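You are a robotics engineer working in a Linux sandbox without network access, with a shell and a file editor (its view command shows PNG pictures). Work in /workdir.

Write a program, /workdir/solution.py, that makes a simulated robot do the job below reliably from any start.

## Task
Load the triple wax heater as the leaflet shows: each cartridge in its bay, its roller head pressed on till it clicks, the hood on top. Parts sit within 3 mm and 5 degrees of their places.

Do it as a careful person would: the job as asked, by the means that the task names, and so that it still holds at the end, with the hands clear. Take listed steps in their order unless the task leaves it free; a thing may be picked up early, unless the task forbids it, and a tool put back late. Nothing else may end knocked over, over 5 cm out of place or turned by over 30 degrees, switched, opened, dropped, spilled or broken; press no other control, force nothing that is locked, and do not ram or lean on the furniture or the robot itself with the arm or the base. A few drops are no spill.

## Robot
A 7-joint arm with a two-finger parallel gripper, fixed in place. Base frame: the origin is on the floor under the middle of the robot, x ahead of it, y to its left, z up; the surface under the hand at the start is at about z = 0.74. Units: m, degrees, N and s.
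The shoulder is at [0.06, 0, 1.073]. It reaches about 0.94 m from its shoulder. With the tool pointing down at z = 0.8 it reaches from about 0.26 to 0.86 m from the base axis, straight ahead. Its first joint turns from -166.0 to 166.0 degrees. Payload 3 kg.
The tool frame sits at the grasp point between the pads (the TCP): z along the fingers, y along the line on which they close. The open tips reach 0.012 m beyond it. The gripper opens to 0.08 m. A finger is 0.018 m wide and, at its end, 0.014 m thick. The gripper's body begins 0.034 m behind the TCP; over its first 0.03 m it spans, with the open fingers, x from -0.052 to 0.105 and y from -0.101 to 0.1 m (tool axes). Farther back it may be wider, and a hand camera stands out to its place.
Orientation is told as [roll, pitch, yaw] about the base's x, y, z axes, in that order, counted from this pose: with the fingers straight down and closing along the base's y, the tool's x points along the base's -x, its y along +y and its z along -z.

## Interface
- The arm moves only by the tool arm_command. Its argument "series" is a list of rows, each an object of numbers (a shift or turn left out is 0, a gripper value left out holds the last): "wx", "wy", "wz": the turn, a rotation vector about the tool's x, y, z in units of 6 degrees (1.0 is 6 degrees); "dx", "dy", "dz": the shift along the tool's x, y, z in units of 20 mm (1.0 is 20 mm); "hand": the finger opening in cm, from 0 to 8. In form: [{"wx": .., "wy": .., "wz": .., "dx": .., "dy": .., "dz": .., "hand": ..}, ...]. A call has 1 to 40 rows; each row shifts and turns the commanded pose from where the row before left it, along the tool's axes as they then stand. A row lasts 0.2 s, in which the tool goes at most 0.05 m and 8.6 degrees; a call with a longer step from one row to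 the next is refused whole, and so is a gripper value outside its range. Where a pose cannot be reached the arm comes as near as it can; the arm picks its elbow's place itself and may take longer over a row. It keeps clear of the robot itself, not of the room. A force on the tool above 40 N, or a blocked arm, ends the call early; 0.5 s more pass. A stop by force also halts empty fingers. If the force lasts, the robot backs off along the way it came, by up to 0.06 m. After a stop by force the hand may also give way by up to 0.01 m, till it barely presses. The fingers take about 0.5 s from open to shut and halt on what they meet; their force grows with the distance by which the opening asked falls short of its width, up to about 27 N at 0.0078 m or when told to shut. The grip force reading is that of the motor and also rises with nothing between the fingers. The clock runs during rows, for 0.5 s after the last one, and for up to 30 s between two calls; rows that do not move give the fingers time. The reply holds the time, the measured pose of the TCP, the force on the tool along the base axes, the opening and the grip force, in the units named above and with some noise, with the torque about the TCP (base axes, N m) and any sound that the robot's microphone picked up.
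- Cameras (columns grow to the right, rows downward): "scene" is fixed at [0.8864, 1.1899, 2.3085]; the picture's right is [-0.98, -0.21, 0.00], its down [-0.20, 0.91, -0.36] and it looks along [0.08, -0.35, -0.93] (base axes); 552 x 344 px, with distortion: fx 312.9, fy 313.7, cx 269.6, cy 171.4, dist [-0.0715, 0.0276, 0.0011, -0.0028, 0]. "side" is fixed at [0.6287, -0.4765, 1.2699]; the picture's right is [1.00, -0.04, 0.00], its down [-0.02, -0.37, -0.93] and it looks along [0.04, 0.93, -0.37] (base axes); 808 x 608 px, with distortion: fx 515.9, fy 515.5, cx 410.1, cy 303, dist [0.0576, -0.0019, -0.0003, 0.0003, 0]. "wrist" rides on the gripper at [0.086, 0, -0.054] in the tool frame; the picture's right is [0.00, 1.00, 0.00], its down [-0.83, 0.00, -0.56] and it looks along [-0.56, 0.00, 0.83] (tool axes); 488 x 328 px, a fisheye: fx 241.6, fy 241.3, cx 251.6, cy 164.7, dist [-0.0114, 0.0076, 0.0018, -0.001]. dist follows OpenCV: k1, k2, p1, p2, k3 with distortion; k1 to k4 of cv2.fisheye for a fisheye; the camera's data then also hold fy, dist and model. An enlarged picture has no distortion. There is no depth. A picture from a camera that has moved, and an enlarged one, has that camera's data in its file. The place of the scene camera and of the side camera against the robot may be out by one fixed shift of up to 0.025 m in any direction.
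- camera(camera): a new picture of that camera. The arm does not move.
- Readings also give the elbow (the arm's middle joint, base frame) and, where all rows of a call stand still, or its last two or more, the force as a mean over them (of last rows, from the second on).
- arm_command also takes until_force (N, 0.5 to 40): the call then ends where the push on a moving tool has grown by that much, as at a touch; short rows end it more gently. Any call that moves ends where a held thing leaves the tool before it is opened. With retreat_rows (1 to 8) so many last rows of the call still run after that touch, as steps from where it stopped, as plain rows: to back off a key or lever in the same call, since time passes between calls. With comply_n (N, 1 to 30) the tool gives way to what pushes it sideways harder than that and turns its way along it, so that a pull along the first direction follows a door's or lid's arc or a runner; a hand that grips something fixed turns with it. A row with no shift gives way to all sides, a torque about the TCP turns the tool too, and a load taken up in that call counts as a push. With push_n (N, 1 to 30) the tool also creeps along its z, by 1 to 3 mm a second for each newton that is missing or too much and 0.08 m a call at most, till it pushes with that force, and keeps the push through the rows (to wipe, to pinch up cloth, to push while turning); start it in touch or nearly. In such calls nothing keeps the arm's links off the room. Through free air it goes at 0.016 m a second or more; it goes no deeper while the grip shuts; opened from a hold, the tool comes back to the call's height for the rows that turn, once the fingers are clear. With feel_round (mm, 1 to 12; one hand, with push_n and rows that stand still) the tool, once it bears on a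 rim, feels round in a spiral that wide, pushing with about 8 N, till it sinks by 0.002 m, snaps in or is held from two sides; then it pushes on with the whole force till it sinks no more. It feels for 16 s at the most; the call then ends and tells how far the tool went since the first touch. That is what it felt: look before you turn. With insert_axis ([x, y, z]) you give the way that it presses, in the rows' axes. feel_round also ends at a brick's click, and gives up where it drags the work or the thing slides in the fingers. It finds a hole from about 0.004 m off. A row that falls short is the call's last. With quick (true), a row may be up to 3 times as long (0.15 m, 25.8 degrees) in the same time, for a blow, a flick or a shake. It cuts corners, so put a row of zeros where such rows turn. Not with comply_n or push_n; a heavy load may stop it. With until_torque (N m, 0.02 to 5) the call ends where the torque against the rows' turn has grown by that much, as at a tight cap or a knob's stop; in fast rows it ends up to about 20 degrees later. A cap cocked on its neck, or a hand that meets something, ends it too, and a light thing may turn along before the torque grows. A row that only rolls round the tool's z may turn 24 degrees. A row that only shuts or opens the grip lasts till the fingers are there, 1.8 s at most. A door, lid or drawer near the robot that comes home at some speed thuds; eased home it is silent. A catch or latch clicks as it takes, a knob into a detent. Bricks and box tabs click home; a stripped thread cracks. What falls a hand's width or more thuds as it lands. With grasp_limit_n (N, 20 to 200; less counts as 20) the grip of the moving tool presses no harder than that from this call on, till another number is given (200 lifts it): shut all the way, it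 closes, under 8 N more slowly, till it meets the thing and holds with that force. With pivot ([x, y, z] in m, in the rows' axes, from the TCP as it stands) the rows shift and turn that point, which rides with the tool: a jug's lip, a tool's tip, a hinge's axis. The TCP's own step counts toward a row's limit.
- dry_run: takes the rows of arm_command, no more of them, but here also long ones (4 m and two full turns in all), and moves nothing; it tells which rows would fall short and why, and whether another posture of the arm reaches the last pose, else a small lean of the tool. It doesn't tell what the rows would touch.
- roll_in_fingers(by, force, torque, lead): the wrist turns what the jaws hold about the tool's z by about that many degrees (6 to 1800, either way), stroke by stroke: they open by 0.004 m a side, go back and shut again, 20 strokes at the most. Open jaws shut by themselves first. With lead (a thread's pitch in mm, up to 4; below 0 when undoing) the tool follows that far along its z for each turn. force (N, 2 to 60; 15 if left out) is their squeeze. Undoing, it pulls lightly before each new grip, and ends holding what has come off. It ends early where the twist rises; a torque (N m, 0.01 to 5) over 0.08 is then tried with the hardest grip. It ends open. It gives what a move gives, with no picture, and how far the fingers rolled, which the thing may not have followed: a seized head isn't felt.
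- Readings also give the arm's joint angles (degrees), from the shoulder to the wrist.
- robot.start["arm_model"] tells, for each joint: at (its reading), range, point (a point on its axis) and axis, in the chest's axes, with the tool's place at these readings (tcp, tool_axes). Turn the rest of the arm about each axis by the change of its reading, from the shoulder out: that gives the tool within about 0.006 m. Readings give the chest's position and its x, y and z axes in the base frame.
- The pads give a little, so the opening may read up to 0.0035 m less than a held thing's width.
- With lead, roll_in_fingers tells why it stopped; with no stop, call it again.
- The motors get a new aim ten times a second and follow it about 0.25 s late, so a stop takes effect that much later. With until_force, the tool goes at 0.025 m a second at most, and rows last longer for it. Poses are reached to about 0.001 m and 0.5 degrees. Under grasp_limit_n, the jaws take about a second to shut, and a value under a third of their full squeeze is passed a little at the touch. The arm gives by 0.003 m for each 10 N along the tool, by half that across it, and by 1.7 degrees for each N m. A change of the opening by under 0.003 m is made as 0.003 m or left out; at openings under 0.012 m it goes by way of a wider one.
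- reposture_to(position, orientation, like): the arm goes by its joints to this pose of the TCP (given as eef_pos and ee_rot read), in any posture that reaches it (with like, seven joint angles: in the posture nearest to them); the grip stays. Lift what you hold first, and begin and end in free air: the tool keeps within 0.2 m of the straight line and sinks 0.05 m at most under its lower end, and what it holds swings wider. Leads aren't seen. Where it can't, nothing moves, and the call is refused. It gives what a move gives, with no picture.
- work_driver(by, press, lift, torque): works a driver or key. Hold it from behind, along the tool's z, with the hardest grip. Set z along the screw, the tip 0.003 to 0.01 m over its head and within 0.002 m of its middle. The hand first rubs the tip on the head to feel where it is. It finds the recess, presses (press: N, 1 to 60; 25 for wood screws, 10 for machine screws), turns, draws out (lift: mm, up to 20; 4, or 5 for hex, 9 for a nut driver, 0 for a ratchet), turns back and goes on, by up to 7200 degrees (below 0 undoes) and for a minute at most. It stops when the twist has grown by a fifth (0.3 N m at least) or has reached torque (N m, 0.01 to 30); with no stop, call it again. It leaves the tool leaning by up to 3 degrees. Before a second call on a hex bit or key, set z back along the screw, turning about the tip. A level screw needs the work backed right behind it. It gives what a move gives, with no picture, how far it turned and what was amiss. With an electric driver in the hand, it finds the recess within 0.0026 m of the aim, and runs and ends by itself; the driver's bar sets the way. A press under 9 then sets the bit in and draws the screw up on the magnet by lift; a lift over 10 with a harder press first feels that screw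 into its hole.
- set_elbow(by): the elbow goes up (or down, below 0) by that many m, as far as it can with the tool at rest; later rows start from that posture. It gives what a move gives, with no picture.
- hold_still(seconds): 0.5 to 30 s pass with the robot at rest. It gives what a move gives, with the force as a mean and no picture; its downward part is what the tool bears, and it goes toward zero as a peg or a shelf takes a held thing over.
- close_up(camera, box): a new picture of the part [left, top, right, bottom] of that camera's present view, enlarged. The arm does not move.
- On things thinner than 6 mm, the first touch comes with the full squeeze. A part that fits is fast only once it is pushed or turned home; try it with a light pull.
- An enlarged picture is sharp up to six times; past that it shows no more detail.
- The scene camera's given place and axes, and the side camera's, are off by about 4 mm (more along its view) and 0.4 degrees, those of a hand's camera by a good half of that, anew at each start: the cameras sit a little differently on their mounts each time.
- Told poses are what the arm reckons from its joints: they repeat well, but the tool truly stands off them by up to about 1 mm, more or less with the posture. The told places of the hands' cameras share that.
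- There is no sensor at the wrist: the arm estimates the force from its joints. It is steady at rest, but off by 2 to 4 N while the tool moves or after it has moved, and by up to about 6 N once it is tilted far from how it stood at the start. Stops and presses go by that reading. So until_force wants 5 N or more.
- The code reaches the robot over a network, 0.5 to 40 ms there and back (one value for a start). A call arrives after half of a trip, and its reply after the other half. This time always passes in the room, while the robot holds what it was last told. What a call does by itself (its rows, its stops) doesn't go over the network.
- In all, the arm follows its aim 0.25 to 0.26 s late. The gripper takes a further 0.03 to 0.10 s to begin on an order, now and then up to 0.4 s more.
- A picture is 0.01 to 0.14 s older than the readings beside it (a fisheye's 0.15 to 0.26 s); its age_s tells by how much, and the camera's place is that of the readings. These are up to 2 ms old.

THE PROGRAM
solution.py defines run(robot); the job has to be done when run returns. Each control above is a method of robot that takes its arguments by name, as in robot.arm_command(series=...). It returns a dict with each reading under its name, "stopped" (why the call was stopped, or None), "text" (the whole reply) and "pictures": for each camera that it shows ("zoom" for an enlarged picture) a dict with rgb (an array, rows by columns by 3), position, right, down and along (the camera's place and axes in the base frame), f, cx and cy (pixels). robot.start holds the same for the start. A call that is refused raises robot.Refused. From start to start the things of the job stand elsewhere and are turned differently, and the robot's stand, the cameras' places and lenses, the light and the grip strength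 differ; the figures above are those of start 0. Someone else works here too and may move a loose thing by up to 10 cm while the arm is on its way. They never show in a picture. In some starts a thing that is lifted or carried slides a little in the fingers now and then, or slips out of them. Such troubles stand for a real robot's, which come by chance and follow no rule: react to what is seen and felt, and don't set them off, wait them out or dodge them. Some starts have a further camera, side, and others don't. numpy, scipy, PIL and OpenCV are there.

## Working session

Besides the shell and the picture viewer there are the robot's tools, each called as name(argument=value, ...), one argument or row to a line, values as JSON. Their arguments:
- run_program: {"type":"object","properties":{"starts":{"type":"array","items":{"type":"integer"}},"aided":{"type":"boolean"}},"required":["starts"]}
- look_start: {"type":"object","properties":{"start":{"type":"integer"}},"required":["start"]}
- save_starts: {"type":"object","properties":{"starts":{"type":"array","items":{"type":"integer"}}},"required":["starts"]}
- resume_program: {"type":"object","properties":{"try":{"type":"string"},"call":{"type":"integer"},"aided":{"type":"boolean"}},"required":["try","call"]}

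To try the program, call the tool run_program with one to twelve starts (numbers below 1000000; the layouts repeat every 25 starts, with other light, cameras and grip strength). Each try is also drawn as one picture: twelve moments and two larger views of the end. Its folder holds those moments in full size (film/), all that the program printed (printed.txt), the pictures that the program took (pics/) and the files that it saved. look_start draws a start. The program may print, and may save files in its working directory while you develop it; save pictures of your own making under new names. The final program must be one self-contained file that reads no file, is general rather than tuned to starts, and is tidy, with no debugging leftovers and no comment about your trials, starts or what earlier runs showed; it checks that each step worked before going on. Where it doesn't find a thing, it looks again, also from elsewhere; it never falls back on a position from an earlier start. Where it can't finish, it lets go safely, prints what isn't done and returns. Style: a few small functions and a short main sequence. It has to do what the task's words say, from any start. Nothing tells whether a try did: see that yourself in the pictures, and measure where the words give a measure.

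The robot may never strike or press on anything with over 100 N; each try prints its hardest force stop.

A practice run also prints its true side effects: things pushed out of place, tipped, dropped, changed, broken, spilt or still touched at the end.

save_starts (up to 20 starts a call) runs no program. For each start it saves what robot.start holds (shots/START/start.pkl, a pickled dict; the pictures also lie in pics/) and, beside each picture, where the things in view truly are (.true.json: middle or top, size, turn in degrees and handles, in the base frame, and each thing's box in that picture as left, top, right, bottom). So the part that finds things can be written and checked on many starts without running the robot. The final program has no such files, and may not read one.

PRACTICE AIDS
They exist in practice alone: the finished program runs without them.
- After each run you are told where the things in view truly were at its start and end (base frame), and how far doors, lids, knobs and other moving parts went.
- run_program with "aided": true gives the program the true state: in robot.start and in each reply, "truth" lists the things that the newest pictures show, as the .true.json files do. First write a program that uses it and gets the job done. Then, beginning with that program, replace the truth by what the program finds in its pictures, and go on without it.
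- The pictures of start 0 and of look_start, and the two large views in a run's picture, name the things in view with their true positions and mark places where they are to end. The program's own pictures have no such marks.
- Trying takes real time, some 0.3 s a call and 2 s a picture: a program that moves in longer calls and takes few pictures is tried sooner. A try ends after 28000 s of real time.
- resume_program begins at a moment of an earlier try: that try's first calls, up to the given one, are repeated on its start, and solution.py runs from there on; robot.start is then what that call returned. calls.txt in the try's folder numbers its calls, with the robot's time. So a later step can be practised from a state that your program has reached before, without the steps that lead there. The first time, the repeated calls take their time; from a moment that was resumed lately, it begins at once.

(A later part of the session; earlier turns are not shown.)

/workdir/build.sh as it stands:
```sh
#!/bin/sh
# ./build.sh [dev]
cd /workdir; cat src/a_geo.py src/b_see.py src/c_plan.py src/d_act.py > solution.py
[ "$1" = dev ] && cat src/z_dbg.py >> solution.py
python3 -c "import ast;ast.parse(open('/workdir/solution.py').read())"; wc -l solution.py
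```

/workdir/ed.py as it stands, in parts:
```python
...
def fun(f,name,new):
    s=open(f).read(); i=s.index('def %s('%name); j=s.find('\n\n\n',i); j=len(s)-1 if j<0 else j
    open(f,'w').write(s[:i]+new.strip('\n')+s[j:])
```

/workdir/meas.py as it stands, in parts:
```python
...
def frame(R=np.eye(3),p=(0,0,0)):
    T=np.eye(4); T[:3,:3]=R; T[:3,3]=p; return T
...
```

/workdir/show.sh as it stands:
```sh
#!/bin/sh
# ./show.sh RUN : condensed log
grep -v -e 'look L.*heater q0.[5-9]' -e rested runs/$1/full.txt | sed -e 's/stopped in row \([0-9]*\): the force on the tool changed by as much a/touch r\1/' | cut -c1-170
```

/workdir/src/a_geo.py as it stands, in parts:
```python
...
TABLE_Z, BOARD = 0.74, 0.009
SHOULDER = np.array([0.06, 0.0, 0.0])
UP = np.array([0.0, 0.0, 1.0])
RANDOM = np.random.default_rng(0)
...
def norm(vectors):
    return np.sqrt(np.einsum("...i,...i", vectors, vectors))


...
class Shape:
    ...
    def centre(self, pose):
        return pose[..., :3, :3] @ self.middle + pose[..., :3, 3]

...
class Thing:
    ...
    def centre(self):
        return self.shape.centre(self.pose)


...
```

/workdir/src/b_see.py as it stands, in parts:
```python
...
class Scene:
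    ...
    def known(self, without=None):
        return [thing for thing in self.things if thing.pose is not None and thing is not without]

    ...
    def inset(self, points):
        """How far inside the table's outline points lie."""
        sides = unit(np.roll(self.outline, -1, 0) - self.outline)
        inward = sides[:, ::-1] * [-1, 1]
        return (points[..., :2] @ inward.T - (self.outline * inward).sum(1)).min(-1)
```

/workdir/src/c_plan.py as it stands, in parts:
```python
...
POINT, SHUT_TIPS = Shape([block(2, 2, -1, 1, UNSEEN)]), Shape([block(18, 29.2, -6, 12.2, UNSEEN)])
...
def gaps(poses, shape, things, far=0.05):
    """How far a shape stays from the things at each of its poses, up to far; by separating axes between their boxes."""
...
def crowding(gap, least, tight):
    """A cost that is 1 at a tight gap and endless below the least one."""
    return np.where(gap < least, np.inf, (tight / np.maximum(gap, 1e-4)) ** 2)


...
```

```bash
cd /workdir && cat src/z_dbg.py; cat t23.py t32.py t_plan.py t_mv.py ed.py; cat t36.py
```

```text
# ---- development hooks (not part of the final program)
import pickle, time, traceback, resource
LOG, _T0 = [], time.time()
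_KEYS = {'roller': 'roller head board', 'cartridge': 'cartridge board', 'heater': 'triple'}
_TRUTH, _OUT, _print = {}, [], print
def print(*a, **k): _OUT.append(' '.join(map(str, a)))
def _note(*a): print('[%4.0f]' % _ARM[0].reading['clock'], *a, flush=True)
def _err(t):
    k = t.name.split()[0]; k = _KEYS.get(k, k)
    g = next((v for n, v in _TRUTH.items() if k in n), None)
    if g is None or t.pose is None: return ''
    c = t.pose @ np.r_[0, 0, g['size'][2] / 2, 1]; yaw = np.degrees(np.arctan2(t.pose[1, 0], t.pose[0, 0]))
    return 'err(%.1f %.1f %.1f y%.1f t%.1f)' % (*(c[:3] - g['centre']) * 1e3, (yaw - g['yaw'] + 90) % 180 - 90, tilt(t.pose) - g['tilt'])
_ARM, _SC = [], []
class _Robot:
    def __init__(s, r): s.r, s.start, s.Refused, s.n = r, r.start, r.Refused, 0
    def __getattr__(s, name):
        def call(**kw):
            r = getattr(s.r, name)(**kw); s.n += 1
            for t in r.get('truth') or []: _TRUTH[t['name']] = t
            if r.get('pictures'):
                a, sc = _ARM[0], _SC[0]
                pc = next(iter(r['pictures'].values()))
                LOG.append(dict(pic=dict(pc, rgb=cv2.imencode('.png', pc['rgb'])[1]), r={k: v for k, v in a.reading.items() if k != 'pictures'}, truth=r.get('truth'), n=s.n,
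                                poses={t.name: t.pose for t in sc.things}, mount=sc.mount, balance=sc.balance, held=a.held and (a.held.part.name, a.held.grasp), tag=name))
            heard = [l for l in r['text'].split('\n') if l.startswith('heard')]
            if name == 'dry_run':
                if 'every row is in reach' not in r['text']: _note('DRY', r['text'][:150].replace('\n', ' '))
            elif name == 'reposture_to': _note('UNWIND', _ARM[0].reading['joint angles'], '->', r['joint angles'], r['stopped'])
            elif name == 'set_elbow': _note('elbow', _ARM[0].reading['joint angles'], '->', r['joint angles'], r['stopped'])
            elif heard or r.get('stopped'): _note('  #%d' % s.n, heard, str(r.get('stopped'))[:60], r.get('force'))
            return r
        return call
def _wrap(name, before=None, after=None):
    f = globals()[name]
    def g(*a, **k):
        if before: before(*a, **k)
        r = f(*a, **k)
        if after: after(r, *a, **k)
        return r
    globals()[name] = g
_Arm, _Scene = Arm, Scene
def Arm(robot): _ARM.append(_Arm(_Robot(robot))); return _ARM[0]
def Scene(): _SC.append(_Scene()); return _SC[0]
def _after_survey(r, arm, sc, st):
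    _note('survey #%d' % arm.robot.n, 'mount', np.round(difference(sc.mount, np.eye(4)) * np.repeat([1e3, 57.3], 3), 1))
    for t in sc.things: print('        ', t.name, 'None' if t.pose is None else '%s t%.0f q%.2f %.2f %s' % (np.round(t.centre, 3), tilt(t.pose), *t.quality, _err(t)))
_wrap('survey', after=_after_survey)
def _acc(thing, fit, shaded=False):
    old = thing.pose; d = difference(fit[0], old); thing.pose = fit[0]; e = _err(thing); thing.pose = old
    _note('   look L%d #%d %s q%.2f %.2f d%.1fmm %.1fdeg %s' % (len(LOG), _ARM[0].robot.n, thing.name, *fit[1], norm(thing.shape.centre(fit[0]) - thing.centre) * 1e3, norm(d[3:]) * 57.3, e))
_wrap('accept', before=_acc)
_improved, _LAST = improved, [None]
def improved(*a): _LAST[0] = _improved(*a); return _LAST[0]
def _home(r, arm, sc, p):
    if _LAST[0]: _note('   seat L%d %s %s q%.2f %.2f dz %.1f click %s' % (len(LOG), p.name, r, *_LAST[0][1], (_LAST[0][0][2, 3] - seat_near(sc, p)[2, 3]) * 1e3, arm.heard_click))
_wrap('looks_home', before=lambda *a: _LAST.__setitem__(0, None), after=_home)
def _mv(m): return '%s t%.0f c%.1f w%d/%d l%.0f>%.0f %s' % (m.part.name, tilt(m.part.pose), m.cost, m.width, m.opening, tilt(m.part.pose @ m.grasp @ HAND_DOWN), tilt(m.goal @ m.grasp @ HAND_DOWN), 'SEAT' if m.seats else 't%.0f %s' % (tilt(m.goal), np.round(m.goal[:2, 3], 2)))
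_wrap('take', before=lambda arm, m: _note('TAKE #%d' % arm.robot.n, _mv(m), 'q', np.round(arm.reading['joint angles'])), after=lambda r, arm, m: _note('   holds', arm.opening, arm.reading['gripper_force']))
def _let(arm, opening):
    m = arm.held
    if m is None: return _note('   let go #%d' % arm.robot.n)
    goal = seat_near(_SC[0], m.part) if m.seats else m.goal
    d = difference(arm.pose @ inverse(m.grasp), goal); _note('   let go #%d' % arm.robot.n, 'off', np.round(d[:3] @ goal[:3, :3] * 1e3, 1), np.round(d[3:] @ goal[:3, :3] * 57.3, 1), arm.reading['force'])
_wrap('let_go', before=_let)
_wrap('square', before=lambda *a: _note('   SQUARE'))
_wrap('push', after=lambda r, arm, p, h: _note('   push -> %.1f' % (r * 1e3)))
_wrap('settle', after=lambda r, arm, sc, p: _note('SEATED' if r else 'NOT HOME', p.name))
_wrap('press', after=lambda r, arm, sc, p: _note('   PRESS -> %.1f' % (r * 1e3)))
_N = [0]
class _Enough(Exception): pass
def _cap(arm, sc):
    _N[0] += 1
    if _N[0] > MAX_SURPRISES or arm.reading['clock'] > 1900: raise _Enough
_wrap('recover', before=_cap)
MAX_SURPRISES, DROP = 12, 0.0
_RNG, _travel, _NDROP = [], _Arm.travel, [0]
def _dropping_travel(arm, scene, goal):
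    if not _RNG: _RNG.append(np.random.default_rng(int(arm.robot.start['pictures']['wrist']['rgb'].sum())))
    if arm.held and _NDROP[0] < 6 and not is_near(difference(goal, arm.pose)) and _RNG[0].random() < DROP * (1.5 if arm.held.seats else 0.5):
        hands = arm.route(scene, goal)
        if hands is not None:
            share = _RNG[0].random() ** 0.6; _NDROP[0] += 1
            arm.command(arm.rows(hands[1:2 + int(share * (len(hands) - 1))]))
            part, arm.held = arm.held.part, None
            arm.command([{'hand': min(8, arm.opening / 10 + 1.5)}])
            _note('TEST DROP', part.name, 'at %.2f' % share, np.round(arm.pose[:3, 3], 3))
            raise Surprise(f'test drop of the {part.name}', part)
    _travel(arm, scene, goal)
_Arm.travel = _dropping_travel
_run = run
def run(robot):
    try: _run(robot)
    except _Enough: print('DEV CAP; left:', [t.name for t in _SC[0].things if isinstance(t, Part)])
    except Exception: traceback.print_exc(); print(traceback.format_exc())
    finally:
        pickle.dump(LOG, open('log.pkl', 'wb')); open('full.txt', 'w').write('\n'.join(_OUT))
        _print('\n'.join(l for l in _OUT if l.startswith(('Looking', 'The heater', 'Not inst', 'DEV'))), 'real %.0f cpu %.0f rss %.0f' % (time.time() - _T0, time.process_time(), resource.getrusage(resource.RUSAGE_SELF).ru_maxrss / 1024))
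from t_top import *
def one(s):
    sc=scene_of(s); st=pickle.load(open('shots/%d/start.pkl'%(s%25),'rb')); K=Kinematics(st); hand=tcp_of(st)
    c=Thing('c',POINT,frame(position=np.r_[sc.outline.mean(0)*0+(sc.outline.max(0)+sc.outline.min(0))/2,0])); n=480; half=.72
    im=top(sc,c,str(s),half=half,n=n); px=lambda P:np.int32((np.c_[c.centre[1]-P[:,1],c.centre[0]-P[:,0]]/half+1)*n/2); dev=[]; ins=[]; cnt=0
    for due in (list(sc.cartridges),list(sc.heads),[sc.hood]):
        for k in range(14):
            if not due: break
            m=next_move(K,sc,due,hand)
            if m.goal is None: break
            p=m.part; pick=p.pose@m.grasp; put=m.goal@m.grasp; ends=np.array([shift(z=LIFT)@pick,m.over_goal()]); cnt+=1
            R=routes(K,sc,K.solve(ends[:1])[0],ends,m.width,m)
            if not R: print('NOROUTE',p.name)
            if R and m.width:
                P=p.shape.centre(R[0]@inverse(m.grasp)); cv2.polylines(im,[px(P)],False,(255,0,0) if m.seats else (0,0,255)); ins.append(round(100*sc.inset(P).min()))
                if not m.seats: cv2.circle(im,tuple(px(P)[-1].tolist()),3,(0,0,255),-1); dev.append(round(100*(norm(np.diff(P,axis=0)).sum()-norm(P[-1]-P[0]))))
            hand=shift(z=HOVER)@put; p.pose=m.goal; p.handled+=1
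            if p in due: due.remove(p); due.insert(0,p)
            if m.seats: sc.mount_on_heater(p); due.remove(p)
            elif tilt(p.pose)<45: p.pose=levelled(p.pose)
            elif 'head' in p.name and m.width:
                q=p.pose@turn('x',10*np.sign(p.pose[2,1])); p.pose=shift(z=TABLE_Z-p.shape.lowest(q))@q
    print(s,'moves',cnt,'detour',dev,'inset',ins); return im
if __name__=='__main__':
    from multiprocessing import Pool
    grid(Pool(2).map(one,eval(sys.argv[1]),1),3)
from t_plan import *
import pickle
def moves(s):
    f='fits/moves%d.pkl'%s
    sc=scene_of(s); st=pickle.load(open('shots/%d/start.pkl'%(s%25),'rb')); K=Kinematics(st); hand=tcp_of(st)
    cache=pickle.load(open(f,'rb')) if os.path.exists(f) else None; rec=[]; n=0
    for due in (list(sc.cartridges),list(sc.heads),[sc.hood]):
        for k in range(14):
            if not due: break
            if cache:
                if n>=len(cache): return
                c=cache[n]; m=Move(next(t for t in sc.things if t.name==c[0]),*c[1:])
            else: m=next_move(K,sc,due,hand)
            n+=1
            if m.goal is None: break
            rec.append((m.part.name,m.grasp,m.width,m.opening,m.goal,m.seats,m.cost))
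            p=m.part; put=m.goal@m.grasp
            if m.width: yield K,sc,m
            hand=shift(z=HOVER)@put; p.pose=m.goal; p.handled+=1
            if p in due: due.remove(p); due.insert(0,p)
            if m.seats: sc.mount_on_heater(p); due.remove(p)
            elif tilt(p.pose)<45: p.pose=levelled(p.pose)
            elif 'head' in p.name and m.width:
                q=p.pose@turn('x',10*np.sign(p.pose[2,1])); p.pose=shift(z=TABLE_Z-p.shape.lowest(q))@q
    if not cache: pickle.dump(rec,open(f,'wb'))
def one(s):
    out=[]
    for K,sc,m in moves(s):
        p=m.part; ends=np.array([shift(z=LIFT)@p.pose@m.grasp,m.over_goal()])
        R=routes(K,sc,K.solve(ends[:1])[0],ends,m.width,m)
        if not R: print('NOROUTE',s,p.name); continue
        poses=R[0]@inverse(m.grasp); P=p.shape.centre(poses); h=p.shape.lowest(poses)-TABLE_Z; r=norm((P-SHOULDER)[:,:2])
        sc_=0.02+0.6*h
        out.append((s,p.name,len(P),r[0],h.max(),h.mean(),(r+sc_).max(),((r+sc_)>.85).sum(),(sc.inset(P)-sc_).min(),((sc.inset(P)-sc_)<0.02).sum()))
    return out
if __name__=='__main__':
    from multiprocessing import Pool
    R=sum(Pool(2).map(one,[100+k for k in range(25) if k!=19],1),[])
    for r in R:
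        if r[6]>.87 or r[8]<0: print('%d %s n%d r%.2f hmax %.2f mean %.2f far %.2f (%d) inset %.2f (%d)'%r)
    A=np.array([r[2:] for r in R]); print(len(A),'rows',A[:,0].sum(),'hmean %.3f'%((A[:,3]*A[:,0]).sum()/A[:,0].sum()),'far rows',A[:,5].sum(),'edge rows',A[:,7].sum())
import os; os.environ['OMP_NUM_THREADS']=os.environ['OPENBLAS_NUM_THREADS']='1'
from dev import *
def scene_of(s):
    F=pickle.load(open('fits/%d.pkl'%s,'rb')); sc=Scene(); sc.outline=F['outline']
    for t in sc.things: t.pose=F['poses'][t.name]
    return sc
def one(s):
    sc=scene_of(s); st=pickle.load(open('shots/%d/start.pkl'%(s%25),'rb')); K=Kinematics(st); hand=tcp_of(st); out=['== %d'%s]; T0=time.time(); n=0
    for due in (list(sc.cartridges),list(sc.heads),[sc.hood]):
        for k in range(14):
            if not due: break
            m=next_move(K,sc,due,hand); n+=1
            if m.goal is None: out.append('NONE '+str([p.name for p in due])); break
            p=m.part; pick=p.pose@m.grasp; put=m.goal@m.grasp; ends=np.array([shift(z=LIFT)@pick,m.over_goal()])
            R0=routes(K,sc,K.solve(hand[None])[0],np.array([hand,shift(z=HOVER)@pick]),m.opening,None)
            R=routes(K,sc,K.solve(ends[:1])[0],ends,m.width,m)
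            if 0: ins=sc.inset(p.shape.centre(R[0]@inverse(m.grasp))); out.append('[in%.0f h%.0f]'%(ins.min()*100,(p.shape.lowest(R[0]@inverse(m.grasp)).max()-TABLE_Z)*100))
            if not(m.seats and m.cost<4): out.append('%s t%.0f c%.0f w%d l%.0f>%.0f %s%s'%(p.name[:4],tilt(p.pose),m.cost,m.width,tilt(pick@HAND_DOWN),tilt(put@HAND_DOWN),'SEAT' if m.seats else 't%.0f'%tilt(m.goal),'' if R and R0 else ' NOROUTE'))
            hand=shift(z=HOVER)@put; p.pose=m.goal; p.handled+=1
            if p in due: due.remove(p); due.insert(0,p)
            if m.seats: sc.mount_on_heater(p); due.remove(p)
            elif tilt(p.pose)<30: p.pose=levelled(p.pose)
            elif 'head' in p.name and m.width:
                q=p.pose@turn('x',10*np.sign(p.pose[2,1])); p.pose=shift(z=TABLE_Z-p.shape.lowest(q))@q
    print(' | '.join(out),'n%d %.0fs'%(n,time.time()-T0),flush=True)
if __name__=='__main__':
    from multiprocessing import Pool
    Pool(2).map(one,eval(sys.argv[1]),1)
from t_plan import *
GOOD=[100+k for k in range(25) if k!=19]
def case(s,k):
    rng=np.random.default_rng(1000*s+k); sc=scene_of(s); st=pickle.load(open('shots/%d/start.pkl'%(s%25),'rb')); K=Kinematics(st); hand=tcp_of(st)
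    parts=sc.cartridges+sc.heads+[sc.hood]; p=parts[k%7]; grp=[g for g in (sc.cartridges,sc.heads,[sc.hood]) if p in g][0]
    for q in parts[:parts.index(grp[0])]+[g for g in grp if g is not p and rng.random()<.6]: sc.mount_on_heater(q)
    if p in sc.heads: rests=[turn('x',a) for a in (0,90,-90,110,-110,120,-120)]+[turn('y',90),turn('y',-121)]
    elif p in sc.cartridges: rests=[turn('x',90),turn('x',-90),turn('y',90),turn('x',0)]
    else: rests=[turn('x',0),turn('x',90)]
    rest=rests[rng.integers(len(rests))]; mode=(k//7)%3
    for _ in range(2000):
        if mode==0: pose=frame(position=rng.uniform(.03,.1)*turn('z',rng.uniform(0,360))[:3,0])@p.pose
        else:
            c=sc.heater.centre if mode==1 else (p.centre+sc.heater.centre)/2
            pose=shift(*(c[:2]+rng.uniform(-.2,.2,2)))@turn('z',rng.uniform(0,360))@rest; pose=shift(z=TABLE_Z-p.shape.lowest(pose))@pose
        if mode==0 and gaps(shift(z=-.006)@pose[None],p.shape,sc.fixtures)[0]>0: pose=shift(z=TABLE_Z-p.shape.lowest(pose))@pose
        if mode==1 and gaps(pose[None],p.shape,[sc.heater],.1)[0]>.07: continue
        if gaps(shift(z=.002)@pose[None],p.shape,sc.known(p))[0]>0 and sc.inset(p.shape.centre(pose))>.04 and norm((p.shape.centre(pose)-SHOULDER)[:2])<.87: break
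    else: return None
    p.pose=pose; return sc,K,hand,p
def trial(a):
    s,k=a; c=case(s,k)
    if not c: return
    sc,K,hand,p=c; out='(%d,%d) %s t%.0f r%.2f:'%(s,k,p.name,tilt(p.pose),norm((p.centre-SHOULDER)[:2])); kinds=[]; t0=time.process_time()
    for n in range(9):
        m=next_move(K,sc,[p],hand)
        if m.goal is None: return 'NONE '+out+' '.join(kinds)
        kinds.append(('seat' if m.seats else 'drag' if m.width==0 and hand_shape(0).lowest(m.part.pose@m.grasp)>m.part.centre[2]+.008 else 'nudge' if m.width==0 else 'up' if tilt(m.goal)<45 else 'put')+('' if m.part is p else '('+m.part.name+')'))
        if m.seats: break
        if m.width==0: m.part.mishaps.append(m.part.pose@m.grasp)
        m.part.pose=levelled(m.goal) if m.width and tilt(m.goal)<45 else m.goal; m.part.handled+=1
        if m.part in sc.heads and m.width and abs(tilt(m.goal)-100)<1:
            q=m.goal@turn('x',10*np.sign(m.goal[2,1])); m.part.pose=shift(z=TABLE_Z-p.shape.lowest(q))@q
    else: out='LOOP '+out
    return out+' '.join(kinds)+' %.0fs'%(time.process_time()-t0)
if __name__=='__main__':
    from multiprocessing import Pool
    jobs=eval(sys.argv[1]); jobs=[(s,k) for s in GOOD for k in jobs] if isinstance(jobs,range) else jobs
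    R=[r for r in Pool(2).map(trial,jobs,2) if r]
    for r in R:
        if 'NONE' in r or 'LOOP' in r or len(sys.argv)>2: print(r)
    print(len(R),'nudge',sum('nudge' in r for r in R),'drag',sum('drag' in r for r in R),'bad',[eval(r.split()[1]) for r in R if r[:4] in('NONE','LOOP')])
g,b,p,d,z='src/a_geo.py','src/b_see.py','src/c_plan.py','src/d_act.py','src/z_dbg.py'
def sub(f,a,b,n=1):
    s=open(f).read(); assert s.count(a)>=1,(f,a); open(f,'w').write(s.replace(a,b) if n==0 else s.replace(a,b,n))
def fun(f,name,new):
    s=open(f).read(); i=s.index('def %s('%name); j=s.find('\n\n\n',i); j=len(s)-1 if j<0 else j
    open(f,'w').write(s[:i]+new.strip('\n')+s[j:])
import re,glob,numpy as np
rows=[]
for f in sorted(glob.glob('runs/0[12][0-9]_*/full.txt')):
    if f[5:8]<'018': continue
    L=open(f).read().split('\n'); pos={}; take=None; pend=None; heater=None; ntake=0
    for i,l in enumerate(L):
        m=re.match(r'\s+(\w+(?: \w+)?) (None|\[([^\]]*)\])',l)
        if m:
            n=m[1]; p=None if m[2]=='None' else np.array(m[3].split(),float)[:2]
            if pend and pend[0]==n:
                a,b=pend[1],pend[2]
                if p is None or a is None: d=np.nan
                else:
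                    t=np.clip((p-a)@(b-a)/((b-a)@(b-a)+1e-9),0,1); d=np.linalg.norm(p-a-t*(b-a))
                rows.append((n.split()[-1],pend[3],pend[4],pend[5],d,np.linalg.norm(b-a) if a is not None else 0,f[5:-9])); pend=None
            pos[n]=p
        m=re.search(r'TAKE #\d+ (\w+(?: head| cartridge)?) t(\d+) .* w(\d+)/.*?(SEAT|\[([^\]]*)\]) q',l)
        if m:
            g=pos['heater'] if m[4]=='SEAT' else np.array(m[5].split(),float); take=(m[1],pos.get(m[1]),g,'seat' if m[4]=='SEAT' else 'put'+m[3]); pos[m[1]]=g
        if 'left the tool' in l or 'the held thing left' in l:
            r=re.search(r'row (\d+)',l); pend=take+(int(r[1]) if r else -1,'thud' in l)
for k in ('head','cartridge','hood'):
    for th in (False,True):
        R=[r for r in rows if r[0]==k and r[3]==th]
        print(k,'thud' if th else 'soft',len(R),' '.join('%s/%.0f:%s'%(r[1],r[5]*100,'LOST' if np.isnan(r[4]) else '%.0f'%(r[4]*100)) for r in sorted(R,key=lambda r:np.nan_to_num(r[4],nan=9))))
```

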